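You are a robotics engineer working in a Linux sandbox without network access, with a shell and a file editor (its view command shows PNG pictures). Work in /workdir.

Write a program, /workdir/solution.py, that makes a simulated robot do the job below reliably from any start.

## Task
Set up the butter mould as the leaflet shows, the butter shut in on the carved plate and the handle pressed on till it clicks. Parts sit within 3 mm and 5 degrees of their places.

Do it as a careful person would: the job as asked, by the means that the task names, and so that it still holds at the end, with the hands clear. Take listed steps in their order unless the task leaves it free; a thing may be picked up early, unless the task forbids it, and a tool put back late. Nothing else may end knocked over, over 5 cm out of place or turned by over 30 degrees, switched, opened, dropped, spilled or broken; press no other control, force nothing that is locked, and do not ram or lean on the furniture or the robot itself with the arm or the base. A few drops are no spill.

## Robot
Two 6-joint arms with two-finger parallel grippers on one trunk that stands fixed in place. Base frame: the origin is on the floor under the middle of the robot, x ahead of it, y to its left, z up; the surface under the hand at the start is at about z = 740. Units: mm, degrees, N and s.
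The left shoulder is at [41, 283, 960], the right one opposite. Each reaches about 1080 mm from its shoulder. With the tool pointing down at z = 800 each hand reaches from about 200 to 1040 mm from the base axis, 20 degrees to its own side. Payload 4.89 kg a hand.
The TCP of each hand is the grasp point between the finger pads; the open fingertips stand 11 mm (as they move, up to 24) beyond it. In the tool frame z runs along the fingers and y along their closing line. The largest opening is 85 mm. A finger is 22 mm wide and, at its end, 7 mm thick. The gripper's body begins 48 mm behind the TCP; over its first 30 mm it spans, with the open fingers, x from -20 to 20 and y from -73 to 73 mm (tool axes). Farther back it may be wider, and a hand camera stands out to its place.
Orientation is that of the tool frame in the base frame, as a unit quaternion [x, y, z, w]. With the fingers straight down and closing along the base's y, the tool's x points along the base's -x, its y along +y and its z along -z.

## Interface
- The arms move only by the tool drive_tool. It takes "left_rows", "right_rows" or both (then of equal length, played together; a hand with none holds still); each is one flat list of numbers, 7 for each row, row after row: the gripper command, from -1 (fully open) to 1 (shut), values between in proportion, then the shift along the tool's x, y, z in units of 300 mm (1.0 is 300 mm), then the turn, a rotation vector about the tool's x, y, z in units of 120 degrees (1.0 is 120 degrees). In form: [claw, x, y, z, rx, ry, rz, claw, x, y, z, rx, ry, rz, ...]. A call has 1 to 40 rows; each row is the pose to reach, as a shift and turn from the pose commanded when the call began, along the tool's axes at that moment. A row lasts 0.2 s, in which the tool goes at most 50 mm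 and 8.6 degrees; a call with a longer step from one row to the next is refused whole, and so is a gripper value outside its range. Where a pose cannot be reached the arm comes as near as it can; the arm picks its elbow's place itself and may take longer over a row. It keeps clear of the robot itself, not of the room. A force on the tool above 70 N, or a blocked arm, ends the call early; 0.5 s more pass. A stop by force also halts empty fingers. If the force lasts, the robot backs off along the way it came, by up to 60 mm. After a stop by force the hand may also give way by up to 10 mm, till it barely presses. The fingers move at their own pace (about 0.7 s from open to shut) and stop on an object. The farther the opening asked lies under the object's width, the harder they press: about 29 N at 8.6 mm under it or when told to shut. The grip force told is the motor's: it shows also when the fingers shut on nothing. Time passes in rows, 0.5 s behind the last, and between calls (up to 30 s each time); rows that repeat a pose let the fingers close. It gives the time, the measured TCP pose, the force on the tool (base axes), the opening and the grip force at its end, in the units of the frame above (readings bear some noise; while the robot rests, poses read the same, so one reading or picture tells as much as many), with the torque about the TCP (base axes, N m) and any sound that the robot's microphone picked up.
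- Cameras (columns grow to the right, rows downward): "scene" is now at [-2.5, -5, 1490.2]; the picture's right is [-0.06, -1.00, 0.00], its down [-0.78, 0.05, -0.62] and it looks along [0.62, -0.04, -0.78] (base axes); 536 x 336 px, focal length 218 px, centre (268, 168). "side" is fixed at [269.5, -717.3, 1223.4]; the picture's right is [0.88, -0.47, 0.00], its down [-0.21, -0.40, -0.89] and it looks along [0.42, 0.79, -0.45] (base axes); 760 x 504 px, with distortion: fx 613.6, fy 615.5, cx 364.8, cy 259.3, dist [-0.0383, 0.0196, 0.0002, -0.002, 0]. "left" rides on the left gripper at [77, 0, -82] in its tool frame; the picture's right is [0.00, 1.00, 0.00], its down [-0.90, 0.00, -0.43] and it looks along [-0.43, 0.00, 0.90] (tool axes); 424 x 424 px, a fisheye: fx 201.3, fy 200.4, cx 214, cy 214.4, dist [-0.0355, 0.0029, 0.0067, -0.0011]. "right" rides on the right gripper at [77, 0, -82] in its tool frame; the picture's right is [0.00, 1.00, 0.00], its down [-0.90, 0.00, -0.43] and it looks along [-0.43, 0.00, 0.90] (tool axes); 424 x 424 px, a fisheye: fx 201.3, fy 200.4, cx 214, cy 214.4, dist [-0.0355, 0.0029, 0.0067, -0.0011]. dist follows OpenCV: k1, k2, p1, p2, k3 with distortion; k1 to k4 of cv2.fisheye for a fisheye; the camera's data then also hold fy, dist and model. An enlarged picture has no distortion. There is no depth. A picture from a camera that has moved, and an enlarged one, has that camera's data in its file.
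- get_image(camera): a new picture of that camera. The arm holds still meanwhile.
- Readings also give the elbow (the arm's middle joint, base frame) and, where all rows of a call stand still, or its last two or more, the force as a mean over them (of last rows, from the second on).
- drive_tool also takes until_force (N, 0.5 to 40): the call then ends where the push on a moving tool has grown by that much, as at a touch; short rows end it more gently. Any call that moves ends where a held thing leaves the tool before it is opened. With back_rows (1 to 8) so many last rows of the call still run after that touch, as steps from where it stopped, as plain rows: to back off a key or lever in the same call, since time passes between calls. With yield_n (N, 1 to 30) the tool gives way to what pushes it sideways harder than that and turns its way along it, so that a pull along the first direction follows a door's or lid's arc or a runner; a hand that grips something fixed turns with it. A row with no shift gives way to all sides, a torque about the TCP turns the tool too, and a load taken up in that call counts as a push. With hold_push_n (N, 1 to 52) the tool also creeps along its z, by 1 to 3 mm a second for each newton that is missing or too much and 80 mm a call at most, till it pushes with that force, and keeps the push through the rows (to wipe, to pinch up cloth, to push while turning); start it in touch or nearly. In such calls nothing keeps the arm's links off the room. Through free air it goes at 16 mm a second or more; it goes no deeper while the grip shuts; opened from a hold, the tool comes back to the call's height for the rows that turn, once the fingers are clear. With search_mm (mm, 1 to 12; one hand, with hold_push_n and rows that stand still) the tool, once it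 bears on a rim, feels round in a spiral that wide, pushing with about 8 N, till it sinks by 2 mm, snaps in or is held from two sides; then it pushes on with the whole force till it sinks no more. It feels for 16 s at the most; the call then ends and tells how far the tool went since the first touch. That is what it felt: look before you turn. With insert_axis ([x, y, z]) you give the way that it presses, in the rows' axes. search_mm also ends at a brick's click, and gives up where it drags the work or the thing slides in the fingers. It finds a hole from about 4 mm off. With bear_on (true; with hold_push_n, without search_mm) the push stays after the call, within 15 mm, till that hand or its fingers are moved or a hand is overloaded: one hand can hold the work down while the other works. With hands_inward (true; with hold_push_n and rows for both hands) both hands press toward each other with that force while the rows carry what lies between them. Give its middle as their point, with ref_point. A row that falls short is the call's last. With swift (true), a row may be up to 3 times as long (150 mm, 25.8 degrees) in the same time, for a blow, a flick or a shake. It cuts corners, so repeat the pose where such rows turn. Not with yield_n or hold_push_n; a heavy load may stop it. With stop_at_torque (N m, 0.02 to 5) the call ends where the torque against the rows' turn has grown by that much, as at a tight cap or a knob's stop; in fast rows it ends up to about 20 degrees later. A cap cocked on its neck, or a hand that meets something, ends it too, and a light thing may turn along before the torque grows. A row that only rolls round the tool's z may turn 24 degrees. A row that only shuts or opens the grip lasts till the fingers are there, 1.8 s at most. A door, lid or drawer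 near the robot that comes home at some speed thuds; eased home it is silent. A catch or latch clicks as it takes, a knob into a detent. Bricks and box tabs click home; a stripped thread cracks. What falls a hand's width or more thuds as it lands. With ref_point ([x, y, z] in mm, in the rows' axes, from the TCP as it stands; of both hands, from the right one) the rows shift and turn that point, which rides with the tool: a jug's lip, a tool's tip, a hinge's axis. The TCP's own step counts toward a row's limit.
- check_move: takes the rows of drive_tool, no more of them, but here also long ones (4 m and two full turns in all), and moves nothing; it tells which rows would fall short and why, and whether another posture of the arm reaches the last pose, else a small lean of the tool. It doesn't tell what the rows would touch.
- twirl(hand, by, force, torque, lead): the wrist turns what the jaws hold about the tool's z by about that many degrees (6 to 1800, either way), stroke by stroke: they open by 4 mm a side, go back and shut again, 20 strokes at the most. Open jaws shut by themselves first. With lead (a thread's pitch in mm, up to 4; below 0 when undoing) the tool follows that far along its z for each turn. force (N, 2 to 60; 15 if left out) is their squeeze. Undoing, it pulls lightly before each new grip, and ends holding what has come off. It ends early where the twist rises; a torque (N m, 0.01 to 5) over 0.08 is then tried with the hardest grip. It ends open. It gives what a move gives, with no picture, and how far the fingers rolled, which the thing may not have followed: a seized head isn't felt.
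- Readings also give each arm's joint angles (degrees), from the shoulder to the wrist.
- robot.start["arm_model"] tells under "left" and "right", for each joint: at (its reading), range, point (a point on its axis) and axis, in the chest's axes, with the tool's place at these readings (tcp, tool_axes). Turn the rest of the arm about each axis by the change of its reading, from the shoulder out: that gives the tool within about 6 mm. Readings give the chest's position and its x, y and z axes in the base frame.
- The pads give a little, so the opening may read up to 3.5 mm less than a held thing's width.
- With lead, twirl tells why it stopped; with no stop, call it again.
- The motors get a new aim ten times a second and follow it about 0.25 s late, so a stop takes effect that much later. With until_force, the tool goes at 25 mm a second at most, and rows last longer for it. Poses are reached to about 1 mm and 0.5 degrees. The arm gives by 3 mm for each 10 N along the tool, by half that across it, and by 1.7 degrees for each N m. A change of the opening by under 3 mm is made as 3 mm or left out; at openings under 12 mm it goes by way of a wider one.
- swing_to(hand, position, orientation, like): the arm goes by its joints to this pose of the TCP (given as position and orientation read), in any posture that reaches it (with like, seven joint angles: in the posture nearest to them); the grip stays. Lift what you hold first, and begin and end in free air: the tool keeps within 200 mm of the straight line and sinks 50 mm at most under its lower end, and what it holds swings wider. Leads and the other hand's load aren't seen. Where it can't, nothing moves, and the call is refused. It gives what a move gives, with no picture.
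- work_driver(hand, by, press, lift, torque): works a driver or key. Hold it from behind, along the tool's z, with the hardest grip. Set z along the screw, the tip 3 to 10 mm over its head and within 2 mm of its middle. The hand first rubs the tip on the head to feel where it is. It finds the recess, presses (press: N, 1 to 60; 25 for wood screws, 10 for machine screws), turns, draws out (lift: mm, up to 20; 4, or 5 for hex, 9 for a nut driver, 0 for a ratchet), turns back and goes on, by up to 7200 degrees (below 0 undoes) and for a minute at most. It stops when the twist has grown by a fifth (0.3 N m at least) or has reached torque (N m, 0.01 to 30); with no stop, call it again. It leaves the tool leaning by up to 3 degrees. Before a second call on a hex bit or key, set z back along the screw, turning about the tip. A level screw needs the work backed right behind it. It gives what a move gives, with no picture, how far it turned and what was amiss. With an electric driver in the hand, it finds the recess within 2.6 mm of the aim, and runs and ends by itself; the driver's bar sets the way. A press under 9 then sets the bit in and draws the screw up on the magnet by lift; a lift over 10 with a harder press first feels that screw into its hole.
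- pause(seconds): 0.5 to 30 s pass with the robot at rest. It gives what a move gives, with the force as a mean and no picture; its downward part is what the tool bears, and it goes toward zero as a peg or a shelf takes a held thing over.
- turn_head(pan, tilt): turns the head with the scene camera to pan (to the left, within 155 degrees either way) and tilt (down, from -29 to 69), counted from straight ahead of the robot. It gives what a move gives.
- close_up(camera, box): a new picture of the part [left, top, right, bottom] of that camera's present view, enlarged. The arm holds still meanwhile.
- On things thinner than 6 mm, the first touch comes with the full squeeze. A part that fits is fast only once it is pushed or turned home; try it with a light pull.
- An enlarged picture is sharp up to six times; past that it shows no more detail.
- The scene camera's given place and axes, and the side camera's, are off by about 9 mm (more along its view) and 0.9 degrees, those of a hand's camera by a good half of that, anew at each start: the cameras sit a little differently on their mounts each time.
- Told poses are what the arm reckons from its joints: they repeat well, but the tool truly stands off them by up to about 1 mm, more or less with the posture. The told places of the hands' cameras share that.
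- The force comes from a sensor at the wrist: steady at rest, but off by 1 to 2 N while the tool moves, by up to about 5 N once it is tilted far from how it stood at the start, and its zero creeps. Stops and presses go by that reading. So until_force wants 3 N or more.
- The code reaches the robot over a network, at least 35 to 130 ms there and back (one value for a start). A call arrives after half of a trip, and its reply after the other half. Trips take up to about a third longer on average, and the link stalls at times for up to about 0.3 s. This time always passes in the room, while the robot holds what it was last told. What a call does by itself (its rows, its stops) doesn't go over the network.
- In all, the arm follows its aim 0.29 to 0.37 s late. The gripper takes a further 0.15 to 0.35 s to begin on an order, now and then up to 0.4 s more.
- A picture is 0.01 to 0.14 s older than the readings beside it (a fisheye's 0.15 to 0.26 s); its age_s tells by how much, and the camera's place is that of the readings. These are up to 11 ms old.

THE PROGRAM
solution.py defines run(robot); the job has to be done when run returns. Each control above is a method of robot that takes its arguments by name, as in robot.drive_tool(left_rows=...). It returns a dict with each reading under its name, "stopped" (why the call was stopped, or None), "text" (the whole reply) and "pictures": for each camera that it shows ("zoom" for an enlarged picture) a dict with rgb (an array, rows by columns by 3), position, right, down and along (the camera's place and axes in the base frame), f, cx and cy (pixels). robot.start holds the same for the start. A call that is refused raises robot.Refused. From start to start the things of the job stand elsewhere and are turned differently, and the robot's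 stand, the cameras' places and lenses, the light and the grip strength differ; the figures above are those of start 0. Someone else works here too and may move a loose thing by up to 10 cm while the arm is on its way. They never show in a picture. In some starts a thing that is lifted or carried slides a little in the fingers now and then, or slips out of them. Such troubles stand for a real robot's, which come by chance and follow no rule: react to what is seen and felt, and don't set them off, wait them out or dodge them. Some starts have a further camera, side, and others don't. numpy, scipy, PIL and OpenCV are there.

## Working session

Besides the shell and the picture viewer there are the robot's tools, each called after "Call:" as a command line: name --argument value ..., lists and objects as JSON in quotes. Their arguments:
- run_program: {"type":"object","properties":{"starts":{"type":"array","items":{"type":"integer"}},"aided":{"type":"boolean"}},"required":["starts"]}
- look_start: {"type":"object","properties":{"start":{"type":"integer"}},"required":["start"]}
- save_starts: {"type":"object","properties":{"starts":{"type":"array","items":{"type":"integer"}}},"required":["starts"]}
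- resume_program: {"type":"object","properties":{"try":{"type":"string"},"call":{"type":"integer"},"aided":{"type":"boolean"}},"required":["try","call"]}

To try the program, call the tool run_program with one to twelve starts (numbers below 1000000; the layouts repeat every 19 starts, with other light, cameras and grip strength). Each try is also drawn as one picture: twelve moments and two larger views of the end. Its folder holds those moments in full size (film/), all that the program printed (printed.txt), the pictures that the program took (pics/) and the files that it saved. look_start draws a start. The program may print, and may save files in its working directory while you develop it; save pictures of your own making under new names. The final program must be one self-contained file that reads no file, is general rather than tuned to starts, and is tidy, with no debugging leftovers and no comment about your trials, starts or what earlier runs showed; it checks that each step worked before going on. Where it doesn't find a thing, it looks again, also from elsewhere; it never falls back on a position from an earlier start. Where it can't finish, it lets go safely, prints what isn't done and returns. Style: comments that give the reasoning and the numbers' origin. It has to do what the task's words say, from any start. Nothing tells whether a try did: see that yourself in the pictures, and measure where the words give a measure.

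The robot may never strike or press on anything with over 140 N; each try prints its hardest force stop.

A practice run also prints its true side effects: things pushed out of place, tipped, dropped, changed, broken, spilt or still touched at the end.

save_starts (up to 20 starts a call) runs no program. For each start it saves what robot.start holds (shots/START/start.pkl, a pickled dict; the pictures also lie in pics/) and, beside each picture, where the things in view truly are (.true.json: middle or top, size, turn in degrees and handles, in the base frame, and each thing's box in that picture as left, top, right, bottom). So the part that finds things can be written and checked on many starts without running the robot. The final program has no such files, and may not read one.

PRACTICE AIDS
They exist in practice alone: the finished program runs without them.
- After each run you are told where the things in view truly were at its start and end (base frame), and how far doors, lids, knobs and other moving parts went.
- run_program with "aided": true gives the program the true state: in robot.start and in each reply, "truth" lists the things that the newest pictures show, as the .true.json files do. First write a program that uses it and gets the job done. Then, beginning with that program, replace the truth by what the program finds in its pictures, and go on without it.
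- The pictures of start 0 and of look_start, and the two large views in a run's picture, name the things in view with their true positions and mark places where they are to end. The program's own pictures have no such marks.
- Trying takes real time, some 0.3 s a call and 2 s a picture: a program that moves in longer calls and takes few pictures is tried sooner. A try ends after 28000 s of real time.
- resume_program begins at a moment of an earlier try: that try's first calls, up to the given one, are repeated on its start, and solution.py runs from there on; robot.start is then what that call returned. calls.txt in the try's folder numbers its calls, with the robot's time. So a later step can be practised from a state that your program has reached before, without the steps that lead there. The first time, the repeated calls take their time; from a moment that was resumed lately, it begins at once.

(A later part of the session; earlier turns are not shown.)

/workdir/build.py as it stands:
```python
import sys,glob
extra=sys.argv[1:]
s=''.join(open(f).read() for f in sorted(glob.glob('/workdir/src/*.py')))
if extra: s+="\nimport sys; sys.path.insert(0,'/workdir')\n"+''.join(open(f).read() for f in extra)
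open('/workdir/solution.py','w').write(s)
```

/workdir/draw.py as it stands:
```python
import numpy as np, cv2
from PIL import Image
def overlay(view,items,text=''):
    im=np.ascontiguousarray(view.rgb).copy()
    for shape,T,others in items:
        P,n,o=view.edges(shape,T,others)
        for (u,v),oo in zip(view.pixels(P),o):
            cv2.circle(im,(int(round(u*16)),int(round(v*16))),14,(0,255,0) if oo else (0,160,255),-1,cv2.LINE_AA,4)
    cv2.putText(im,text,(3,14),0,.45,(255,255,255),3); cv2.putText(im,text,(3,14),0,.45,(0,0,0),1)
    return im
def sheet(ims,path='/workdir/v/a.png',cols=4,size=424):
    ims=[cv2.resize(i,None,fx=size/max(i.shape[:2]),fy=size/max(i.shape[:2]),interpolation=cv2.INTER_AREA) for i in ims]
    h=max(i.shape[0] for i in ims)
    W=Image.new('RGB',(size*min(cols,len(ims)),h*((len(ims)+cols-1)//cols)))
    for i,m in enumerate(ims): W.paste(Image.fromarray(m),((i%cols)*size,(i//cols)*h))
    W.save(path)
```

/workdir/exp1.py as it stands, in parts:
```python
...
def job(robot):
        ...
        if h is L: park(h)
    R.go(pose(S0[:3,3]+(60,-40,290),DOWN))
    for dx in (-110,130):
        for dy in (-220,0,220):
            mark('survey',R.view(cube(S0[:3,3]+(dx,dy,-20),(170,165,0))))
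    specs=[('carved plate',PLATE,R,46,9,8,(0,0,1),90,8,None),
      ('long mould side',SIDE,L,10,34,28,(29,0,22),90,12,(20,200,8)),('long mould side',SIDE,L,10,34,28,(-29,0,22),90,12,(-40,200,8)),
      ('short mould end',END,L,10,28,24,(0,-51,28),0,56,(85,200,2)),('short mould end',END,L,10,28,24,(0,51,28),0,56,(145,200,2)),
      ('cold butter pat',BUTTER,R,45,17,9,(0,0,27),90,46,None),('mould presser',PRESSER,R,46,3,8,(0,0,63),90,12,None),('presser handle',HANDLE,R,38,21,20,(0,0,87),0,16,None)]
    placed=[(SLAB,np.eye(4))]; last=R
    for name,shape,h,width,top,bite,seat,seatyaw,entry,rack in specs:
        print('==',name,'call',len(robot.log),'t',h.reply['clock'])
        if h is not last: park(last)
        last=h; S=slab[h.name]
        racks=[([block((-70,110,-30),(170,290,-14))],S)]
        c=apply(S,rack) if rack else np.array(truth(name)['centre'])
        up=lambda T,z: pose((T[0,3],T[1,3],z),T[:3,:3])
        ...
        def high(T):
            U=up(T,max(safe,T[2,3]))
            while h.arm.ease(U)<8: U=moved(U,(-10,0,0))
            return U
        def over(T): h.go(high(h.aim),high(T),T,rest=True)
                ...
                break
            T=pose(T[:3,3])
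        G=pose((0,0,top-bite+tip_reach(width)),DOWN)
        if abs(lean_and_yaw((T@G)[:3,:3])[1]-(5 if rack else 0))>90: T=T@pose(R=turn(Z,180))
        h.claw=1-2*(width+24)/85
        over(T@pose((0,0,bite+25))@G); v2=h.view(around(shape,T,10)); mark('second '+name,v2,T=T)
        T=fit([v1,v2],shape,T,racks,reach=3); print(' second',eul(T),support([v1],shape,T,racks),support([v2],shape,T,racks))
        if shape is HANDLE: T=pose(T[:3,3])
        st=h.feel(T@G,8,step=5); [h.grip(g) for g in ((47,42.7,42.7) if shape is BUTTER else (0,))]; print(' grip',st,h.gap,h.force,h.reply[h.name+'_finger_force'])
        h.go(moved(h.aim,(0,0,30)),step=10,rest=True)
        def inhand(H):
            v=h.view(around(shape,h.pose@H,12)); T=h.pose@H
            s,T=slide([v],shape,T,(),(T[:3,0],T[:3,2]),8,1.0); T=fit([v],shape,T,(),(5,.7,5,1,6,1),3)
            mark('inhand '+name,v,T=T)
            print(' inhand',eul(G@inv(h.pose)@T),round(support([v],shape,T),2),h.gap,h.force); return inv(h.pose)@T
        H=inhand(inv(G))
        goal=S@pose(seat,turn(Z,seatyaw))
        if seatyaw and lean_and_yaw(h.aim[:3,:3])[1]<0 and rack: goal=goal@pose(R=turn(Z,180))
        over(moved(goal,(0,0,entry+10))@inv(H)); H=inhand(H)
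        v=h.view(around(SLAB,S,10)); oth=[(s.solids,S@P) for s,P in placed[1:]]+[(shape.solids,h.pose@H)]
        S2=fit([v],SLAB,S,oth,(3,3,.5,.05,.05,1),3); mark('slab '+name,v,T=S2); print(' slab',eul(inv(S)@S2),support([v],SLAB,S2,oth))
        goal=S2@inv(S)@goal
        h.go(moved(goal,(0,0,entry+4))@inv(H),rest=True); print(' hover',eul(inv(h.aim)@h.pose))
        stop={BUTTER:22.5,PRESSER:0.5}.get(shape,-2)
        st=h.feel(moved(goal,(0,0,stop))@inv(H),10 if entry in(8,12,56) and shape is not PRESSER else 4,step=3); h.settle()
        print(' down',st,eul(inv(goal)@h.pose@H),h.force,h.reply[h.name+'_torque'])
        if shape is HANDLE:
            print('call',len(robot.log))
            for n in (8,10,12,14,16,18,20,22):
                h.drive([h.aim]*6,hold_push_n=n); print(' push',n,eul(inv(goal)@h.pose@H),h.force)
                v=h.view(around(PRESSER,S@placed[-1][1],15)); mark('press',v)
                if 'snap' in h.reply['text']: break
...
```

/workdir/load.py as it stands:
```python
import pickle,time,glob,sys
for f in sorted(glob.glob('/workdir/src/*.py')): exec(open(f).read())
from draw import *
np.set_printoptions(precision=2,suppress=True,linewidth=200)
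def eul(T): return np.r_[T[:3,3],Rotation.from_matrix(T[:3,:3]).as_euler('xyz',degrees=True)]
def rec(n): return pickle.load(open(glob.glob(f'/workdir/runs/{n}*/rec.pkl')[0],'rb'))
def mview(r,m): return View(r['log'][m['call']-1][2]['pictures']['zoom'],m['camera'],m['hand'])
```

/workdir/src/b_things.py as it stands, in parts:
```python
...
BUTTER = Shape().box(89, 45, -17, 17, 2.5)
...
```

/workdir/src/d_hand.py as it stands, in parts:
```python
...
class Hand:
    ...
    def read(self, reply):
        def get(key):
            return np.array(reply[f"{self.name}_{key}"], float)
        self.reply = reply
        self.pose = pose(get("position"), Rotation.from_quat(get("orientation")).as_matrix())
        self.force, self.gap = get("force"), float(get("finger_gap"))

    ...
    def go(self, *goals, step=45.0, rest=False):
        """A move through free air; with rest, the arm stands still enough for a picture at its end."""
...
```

```bash
cd /workdir && tail -30 runs/010_start6/printed.txt; tail -25 runs/010_start6/calls.txt | cut -c1-250; ls runs/010_start6 runs/010_start6/film; python3 - <<'E'
exec(open('load.py').read())
r=rec('010')
for n,kw,rep in r['log'][-7:]:
    print('-----',n,{k:(v if not isinstance(v,list) else len(v)) for k,v in kw.items()})
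    print(rep['text'][:1500] if n!='close_up' else '')
E
```

```text
== short mould end call 92 t 154.0
 first [829.99 249.89 780.48   2.87   0.14  89.9 ] 0.94
 second [829.91 249.89 781.67   0.46   0.03  90.01] 0.9027777777777778 0.9558823529411765
 grip False 9.9 [ 0.1 -0.2  0. ] 29.0
 inhand [ 0.4   0.01 -1.24 -0.53  0.61  0.04] 0.94 9.9 [ 0.3  0.3 -0.3]
 inhand [ 0.6   0.1  -2.03 -0.06  0.33 -0.18] 1.0 9.9 [ 0.3 -0.2 -0.1]
 slab [-0.02 -0.08 -0.01 -0.    0.   -0.02] 1.0
 hover [-0.18 -0.11 -0.21 -0.2  -0.12 -0.01]
 down False [ 0.28  0.31 -0.49  0.05  0.33  0.02] [-0.1  0.4  3. ] [-0.04, 0.14, 0.01]
 done [ 0.32  0.46 -0.06 -0.12  0.28  0.04] 1.0
== cold butter pat call 109 t 68.9
 first [ 715.14 -135.58  767.95   -2.03    0.24   89.83] 1.0
 second [ 715.06 -135.5   768.27   -0.54   -0.19   89.95] 1.0 0.9634146341463414
 grip False 43.2 [ 0.  -1.  -0.3] 3.5
 inhand [ 1.15 -0.24 -2.06  0.07 -2.11 -0.78] 0.83 43.2 [ 0.1 -0.4 -2.3]
   [121] stopped in row 8 (right hand): the held thing left the tool; the commanded pose is now the measured one
Traceback (most recent call last):
  File "solution.py", line 560, in run
    try: job(robot)
         ~~~^^^^^^^
  File "solution.py", line 630, in job
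    over(moved(goal,(0,0,entry+10))@inv(H)); H=inhand(H)
    ~~~~^^^^^^^^^^^^^^^^^^^^^^^^^^^^^^^^^^^
  File "solution.py", line 599, in over
    def over(T): h.go(high(h.aim),high(T),T,rest=True)
                 ~~~~^^^^^^^^^^^^^^^^^^^^^^^^^^^^^^^^^
  File "solution.py", line 513, in go
    raise Trouble(f"the {self.name} hand was stopped on its way: {self.reply['stopped']}")
<run_path>.Trouble: the right hand was stopped on its way: stopped in row 8 (right hand): the held thing left the tool; the commanded pose is now the measured one

97 165.1 s drive_tool
98 166.5 s drive_tool
99 168.5 s drive_tool
100 168.5 s close_up
101 172.9 s drive_tool
102 173.0 s close_up
103 173.1 s close_up
104 174.7 s drive_tool
105 179.6 s drive_tool
106 180.6 s pause
107 182.1 s drive_tool
108 183.9 s drive_tool
109 184.0 s close_up
110 186.9 s drive_tool
111 190.8 s drive_tool
112 190.9 s close_up
113 197.2 s drive_tool
114 197.2 s close_up
115 199.4 s drive_tool
116 200.9 s drive_tool
117 202.3 s drive_tool
118 203.2 s drive_tool
119 205.1 s drive_tool
120 205.1 s close_up
121 207.3 s drive_tool
runs/010_start6:
calls.txt
film
film.png
pics
printed.txt
rec.pkl
solution.py

runs/010_start6/film:
00_0s.png
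01_16s.png
02_39s.png
03_51s.png
04_63s.png
05_84s.png
06_100s.png
07_118s.png
08_135s.png
09_151s.png
10_182s.png
11_207s.png
----- drive_tool {'right_rows': 49, 'until_force': 8}
clock: 199.4
left_position: [480.5, 405.7, 1079.6]
left_orientation: [-0.001, 1.0, 0.001, 0.0]
left_force: [-0.3, -0.4, 0.0]
left_torque: [0.05, -0.06, 0.02]
left_finger_gap: 23.9
left_finger_force: 0.1
left_joint angles: [-16.6, -12.1, 0.0, 110.0, 97.9, 90.1, -16.5]
left_elbow: [-23.9, 388.0, 1375.0]
right_position: [714.9, -136.1, 797.4]
right_orientation: [0.708, -0.706, 0.004, -0.003]
right_force: [0.0, -0.3, -0.2]
right_torque: [0.04, 0.01, 0.01]
right_finger_gap: 69.2
right_finger_force: 0.1
right_joint angles: [12.7, 42.3, 0.0, 84.7, 127.5, 90.2, -77.5]
right_elbow: [336.9, -350.0, 1273.9]
right joints allow a turn about the tool's z of: [250.0, -90.0]
chest position: [-0.1, 0.1, 959.9]
chest axes: [[1.0, 0.0, 0.0], [0.0, 1.0, 0.0], [0.0, 0.0, 1.0]]
head pan, tilt: [-3.1, 45.7]
----- drive_tool {'right_rows': 7}
clock: 200.9
left_position: [480.5, 405.6, 1079.6]
left_orientation: [-0.001, 1.0, 0.001, 0.0]
left_force: [0.0, 0.0, 0.0]
left_mean force: [-0.07, -0.06, -0.04]
left_torque: [-0.01, -0.03, 0.01]
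left_finger_gap: 23.9
left_finger_force: 0.1
left_joint angles: [-16.6, -12.1, 0.0, 110.0, 97.9, 90.1, -16.5]
left_elbow: [-24.1, 387.9, 1376.1]
right_position: [714.8, -135.3, 797.6]
right_orientation: [0.708, -0.706, 0.0, -0.006]
right_force: [-0.3, -0.5, -0.4]
right_mean force: [-0.24, -0.42, -0.23]
right_torque: [0.08, -0.02, -0.02]
right_finger_gap: 47.3
right_finger_force: 0.0
right_joint angles: [12.6, 42.2, 0.0, 84.8, 127.7, 89.7, -77.6]
right_elbow: [337.0, -351.1, 1275.1]
right joints allow a turn about the tool's z of: [250.0, -90.0]
chest position: [-0.1, 0.1, 959.9]
chest axes: [[1.0, 0.0, 0.0], [0.0, 1.0, 0.0], [0.0, 0.0, 1.0]]
head pan, tilt: [-3.1, 45.7]
----- drive_tool {'right_rows': 7}
clock: 202.3
left_position: [480.5, 405.6, 1079.6]
left_orientation: [-0.001, 1.0, 0.001, 0.0]
left_force: [-0.2, -0.1, -0.1]
left_mean force: [-0.02, -0.02, -0.01]
left_torque: [0.01, -0.04, 0.01]
left_finger_gap: 23.9
left_finger_force: 0.0
left_joint angles: [-16.6, -12.1, 0.0, 110.0, 97.9, 90.1, -16.5]
left_elbow: [-24.1, 387.9, 1376.1]
right_position: [714.7, -136.1, 797.6]
right_orientation: [0.708, -0.706, 0.0, -0.006]
right_force: [-0.3, -1.0, -0.2]
right_mean force: [-0.27, -0.29, -0.05]
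right_torque: [0.07, 0.01, 0.0]
right_finger_gap: 43.2
right_finger_force: 3.3
right_joint angles: [12.5, 42.2, 0.0, 84.9, 127.7, 89.7, -77.6]
right_elbow: [337.0, -351.1, 1275.1]
right joints allow a turn about the tool's z of: [250.0, -90.0]
chest position: [-0.1, 0.1, 959.9]
chest axes: [[1.0, 0.0, 0.0], [0.0, 1.0, 0.0], [0.0, 0.0, 1.0]]
head pan, tilt: [-3.1, 45.7]
----- drive_tool {'right_rows': 7}
clock: 203.2
left_position: [480.5, 405.6, 1079.6]
left_orientation: [-0.001, 1.0, 0.001, 0.0]
left_force: [0.0, 0.0, -0.1]
left_mean force: [-0.04, -0.03, -0.06]
left_torque: [-0.01, -0.02, 0.0]
left_finger_gap: 23.9
left_finger_force: 0.0
left_joint angles: [-16.6, -12.1, 0.0, 110.0, 97.9, 90.1, -16.5]
left_elbow: [-24.1, 387.9, 1376.1]
right_position: [714.7, -136.0, 797.6]
right_orientation: [0.708, -0.706, 0.0, -0.006]
right_force: [0.0, -1.0, -0.3]
right_mean force: [-0.18, -0.98, -0.25]
right_torque: [0.06, 0.04, -0.01]
right_finger_gap: 43.2
right_finger_force: 3.5
right_joint angles: [12.5, 42.2, 0.0, 84.9, 127.7, 89.7, -77.6]
right_elbow: [337.0, -351.1, 1275.1]
right joints allow a turn about the tool's z of: [250.0, -90.0]
chest position: [-0.1, 0.1, 959.9]
chest axes: [[1.0, 0.0, 0.0], [0.0, 1.0, 0.0], [0.0, 0.0, 1.0]]
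head pan, tilt: [-3.1, 45.7]
----- drive_tool {'right_rows': 42}
clock: 205.1
left_position: [480.5, 405.6, 1079.6]
left_orientation: [-0.001, 1.0, 0.001, 0.0]
left_force: [0.0, 0.0, 0.1]
left_mean force: [-0.01, -0.08, -0.04]
left_torque: [0.0, -0.02, 0.01]
left_finger_gap: 23.9
left_finger_force: 0.1
left_joint angles: [-16.6, -12.1, 0.0, 110.0, 97.9, 90.1, -16.5]
left_elbow: [-24.1, 387.9, 1376.1]
right_position: [714.9, -135.9, 827.6]
right_orientation: [0.708, -0.706, 0.0, -0.006]
right_force: [0.1, -0.4, -2.3]
right_mean force: [-0.19, -0.55, -2.25]
right_torque: [0.06, 0.03, -0.04]
right_finger_gap: 43.2
right_finger_force: 3.8
right_joint angles: [12.5, 39.8, 0.0, 83.9, 124.4, 89.7, -77.6]
right_elbow: [324.0, -353.9, 1285.9]
right joints allow a turn about the tool's z of: [250.0, -90.0]
chest position: [-0.1, 0.1, 959.9]
chest axes: [[1.0, 0.0, 0.0], [0.0, 1.0, 0.0], [0.0, 0.0, 1.0]]
head pan, tilt: [-3.1, 45.7]
----- close_up {'camera': 'right', 'box': 4}

----- drive_tool {'right_rows': 77}
clock: 207.3
left_position: [480.7, 405.5, 1079.6]
left_orientation: [-0.001, 1.0, 0.001, 0.0]
left_force: [0.6, -0.2, -0.2]
left_torque: [0.0, 0.07, 0.02]
left_finger_gap: 23.9
left_finger_force: 0.1
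left_joint angles: [-16.6, -12.1, 0.0, 110.0, 97.9, 90.1, -16.5]
left_elbow: [-24.0, 388.1, 1375.1]
right_position: [686.1, 49.4, 901.3]
right_orientation: [0.709, -0.704, 0.016, 0.016]
right_force: [0.1, -0.5, -2.0]
right_torque: [0.08, 0.01, -0.01]
right_finger_gap: 43.2
right_finger_force: 3.9
right_joint angles: [27.7, 45.3, 0.0, 61.5, 105.7, 92.3, -62.7]
right_elbow: [324.0, -272.9, 1259.0]
right joints allow a turn about the tool's z of: [230.0, -110.0]
chest position: [0.1, -0.1, 959.9]
chest axes: [[1.0, 0.0, -0.0002], [0.0, 1.0, 0.0002], [0.0002, -0.0002, 1.0]]
head pan, tilt: [-3.1, 45.7]
stopped in row 8 (right hand): the held thing left the tool; the commanded pose is now the measured one
```

View /workdir/start0/pics/000_scene.png

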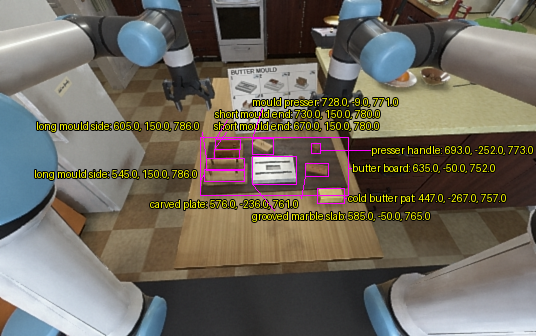

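```bash
cd /workdir && python3 - <<'E'
s=open('exp1.py').read()
s=s.replace("def over(T): h.go(high(h.aim),high(T),T,rest=True)","""def over(T):
            for k in range(4):
                try: return h.go(high(h.aim),high(T),T,rest=True,step=25 if shape is BUTTER else 45)
                except Trouble as e: print('  trouble',e,h.gap,h.force)""")
s=s.replace("BUTTER,R,45,17,9,","BUTTER,R,45,17,14,").replace("(47,42.7,42.7)","(47,42.4,42.4)").replace("BUTTER:22.5","BUTTER:27.5")
open('exp1.py','w').write(s)
E
python3 build.py exp1.py
```

```text
(no output)
```

Call:
run_program --starts '[6]' --aided true

```text
start 6: the program ran to its end; ended at 302 s after 189 calls; force stops 0; side effects: mould butter broken; picture: runs/011_start6/film.png
truly, at the start (base frame, mm): carved plate middle [607.0, -226.0, 761.0], turned -52.0 degrees; long mould side middle [645.0, 250.0, 786.0], turned -90.0 degrees; short mould end middle [770.0, 250.0, 780.0], turned -90.0 degrees; long mould side middle [705.0, 250.0, 786.0], turned -90.0 degrees; short mould end middle [830.0, 250.0, 780.0], turned -90.0 degrees; cold butter pat middle [715.0, -135.0, 769.0], turned -90.0 degrees; mould presser middle [833.0, -40.0, 771.0], turned -98.0 degrees; presser handle middle [829.0, 50.0, 773.0], turned 12.0 degrees; grooved marble slab middle [685.0, 50.0, 765.0], turned -90.0 degrees; butter board middle [735.0, 50.0, 752.0], turned -90.0 degrees
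truly, at the end (base frame, mm): carved plate middle [685.0, 50.0, 779.0], turned 90.0 degrees; long mould side middle [656.0, 49.0, 800.0], turned -90.0 degrees; short mould end middle [685.0, -2.0, 806.0], turned -180.0 degrees; long mould side middle [714.0, 49.0, 800.0], turned -90.0 degrees; short mould end middle [803.0, 170.0, 767.0], turned -123.0 degrees; cold butter pat middle [684.0, 48.0, 803.0], turned -90.0 degrees; mould presser middle [686.0, 50.0, 838.0], turned -91.0 degrees; presser handle middle [686.0, 50.0, 862.0], turned 11.0 degrees
87867646
== cold butter pat call 110 t 68.0
 first [ 714.94 -135.59  768.3    -2.16    0.04   89.94] 1.0
 second [ 714.93 -135.51  768.7     1.02   -0.33   89.96] 1.0 1.0
 grip False 43.7 [ 0.2 -0.3  0.4] 3.7
 inhand [ 1.28  0.02 -1.79 -0.55 -1.77 -0.03] 1.0 43.7 [ 0.  -0.2 -2.1]
 inhand [ 1.1  -0.   -1.66 -0.82 -2.08 -0.08] 0.96 43.7 [-0.2 -0.5 -1.3]
 slab [ 0.14  0.06  0.02 -0.    0.    0.03] 1.0
 hover [ 0.25 -0.24 -0.1  -0.07  0.09 -0.08]
 down False [-0.37  0.19 27.52  0.15  0.19  0.15] [-0.4 -0.3 -1.5] [0.04, -0.03, -0.01]
 done [-1.43  0.06 -1.28  0.35  0.28  0.66] 0.6491837241432884
== mould presser call 130 t 219.1
 first [834.15 -40.2  769.4    0.25  -0.35  82.37] 1.0
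 second [833.45 -40.29 770.24  -0.37   0.15  81.92] 0.9901960784313726 1.0
 grip False 46.3 [-0.4 -0.1 -0.6] 29.5
 inhand [ 0.24 -0.04  0.03  0.37 -0.02  0.07] 1.0 46.3 [-0.1 -0.3 -2. ]
 inhand [0.18 0.   0.12 0.48 0.14 0.02] 0.93 46.3 [ 0.  -0.3 -1.1]
 slab [ 0.11  0.17 -0.03 -0.   -0.    0.  ] 1.0
 hover [-0.09 -0.16 -0.28 -0.04 -0.05 -0.02]
 down False [-0.   -0.2   0.07  0.07 -0.11  0.04] [ 0.  -0.3 -1. ] [0.04, 0.01, 0.01]
 done [-0.41 -0.2   0.13 -0.27  0.76 -0.06] 0.9057118342472956
== presser handle call 147 t 247.2
 first [829.23  49.63 772.28  -0.    -0.22  -0.63] 0.91
 second [829.05  49.53 772.67  -0.03  -0.11  -3.  ] 0.9142857142857143 0.9442610144615173
 grip False 37.2 [-0.2 -0.3 -0.4] 30.2
 inhand [-0.57 -0.08  0.96 -0.15 -1.27  0.  ] 0.98 37.2 [-0.2 -0.3 -1.3]
 inhand [-0.62 -0.08  1.04 -0.18 -1.17  0.  ] 0.95 37.2 [ 0.7 -0.5 -1.2]
 slab [-0.    0.01  0.02 -0.    0.    0.02] 1.0
 hover [-0.06  0.    0.07  0.03  0.05  0.07]
   [160] stopped in row 8 (right hand): the force on the tool changed by as much as was asked; the commanded pose now lies on the row's line, as far along as the tool got
 down True [ 0.33 -0.12  0.85 -0.07 -0.02 -0.14] [ 0.1 -0.4  1. ] [0.08, 0.02, 0.0]
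call 161
 push 8 [ 0.57  0.38 -0.85 -0.07 -0.14 -0.14] [-0.5 -0.9  7.1]
 push 10 [ 0.36  0.17 -1.25  0.16 -0.37 -0.14] [0.5 0.5 9.3]
 push 12 [ 0.26  0.23 -1.75  0.04 -0.37 -0.14] [ 0.5 -1.1 11. ]
 push 14 [ 0.56  0.07 -2.95  0.16 -0.37 -0.14] [ 0.  0. 13.]
 push 16 [ 0.46  0.73 -4.25  0.04 -0.37 -0.14] [-0.1 -1.  14.3]
   [177] heard: snap
 push 18 [ 0.5   0.47 -4.55  0.16 -0.48 -0.14] [-0.4 -0.4 18.1]
 push 20 [ 0.7   0.17 -6.65  0.16 -0.48 -0.14] [-0.5  0.3 18.2]
 push 22 [  0.56   0.27 -11.45   0.16  -0.37  -0.14] [ 0.   0.3 18.5]
 done [ 0.49 -0.04 -2.83  0.24 -0.05  0.09] 0.9836025238037109
```

```bash
cd /workdir && sed -n 25,52p runs/011_start6/printed.txt | cut -c1-260
```

```text
 second [645.3  249.77 786.59  -0.2    0.1   89.73] 0.9406241992912671 0.9071428571428571
 grip False 9.9 [-0.1 -0.4  0.5] 29.8
 inhand [-1.15 -0.    0.95  0.17 -0.5  -0.2 ] 0.85 9.9 [ 0.3 -0.2 -0.8]
 inhand [-1.11 -0.07  0.72 -0.02 -0.02 -0.17] 0.77 9.9 [ 0.1 -0.1 -0.3]
 slab [ 0.33 -0.17 -0.04 -0.    0.    0.  ] 1.0
 hover [ 0.05  0.01 -0.11  0.01  0.07  0.03]
   [71] stopped in row 7 (left hand): the force on the tool changed by as much as was asked; the commanded pose now lies on the row's line, as far along as the tool got
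 down True [-1.92 -0.24  5.42 -0.1   0.22 -0.14] [ 0.2 -5.   1.3] [-0.14, -0.01, 0.02]
 done [-0.61 -0.71  0.03 -1.    0.29 -0.05] 0.965765448177562
== short mould end call 75 t 122.1
 first [770.47 249.47 780.39  -0.45   0.29  89.66] 0.92
 second [770.27 249.49 780.46  -0.11   0.14  89.79] 0.9090909090909091 0.95
 grip False 9.9 [ 0.1 -0.1  0. ] 29.7
 inhand [ 1.21  0.   -2.87  0.01  1.16 -0.05] 1.0 9.9 [ 0.2 -0.2 -1.1]
 inhand [  0.18   0.02 -12.38   0.04   0.37  -0.12] 0.96 9.9 [ 0.1 -0.1 -0.1]
 slab [ 0.29 -0.14  0.02  0.    0.    0.01] 1.0
 hover [-0.08 -0.26  0.02 -0.19  0.01 -0.09]
 down False [ 0.36 -0.26 -0.04 -0.19  0.13 -0.4 ] [0.4 0.2 4. ] [0.01, 0.15, 0.01]
 done [ 0.28 -0.36 -0.45 -0.17 -0.13 -0.38] 0.9885057471264368
== short mould end call 92 t 152.9
 first [830.34 249.46 780.89   0.71   0.23  89.75] 0.97
 second [830.48 249.47 781.14  -0.24   0.31  89.73] 0.9552238805970149 1.0
 grip False 9.9 [0.4 0.  0.2] 29.0
 inhand [ 0.96 -0.04 -1.43 -0.12  0.61 -0.26] 0.96 9.9 [ 0.   0.1 -0.7]
   [101] heard: thud | stopped in row 10 (left hand): the held thing left the tool; the commanded pose is now the measured one
  trouble the left hand was stopped on its way: stopped in row 10 (left hand): the held thing left the tool; the commanded pose is now the measured one 0.0 [0.5 0.4 0. ]
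 inhand [ 9.58 -0.07 -0.09  0.1   0.64 -0.32] 0.39 0.0 [ 0.5 -0.3  0. ]
 slab [ 0.1  -0.26 -0.03 -0.   -0.   -0.01] 1.0
```

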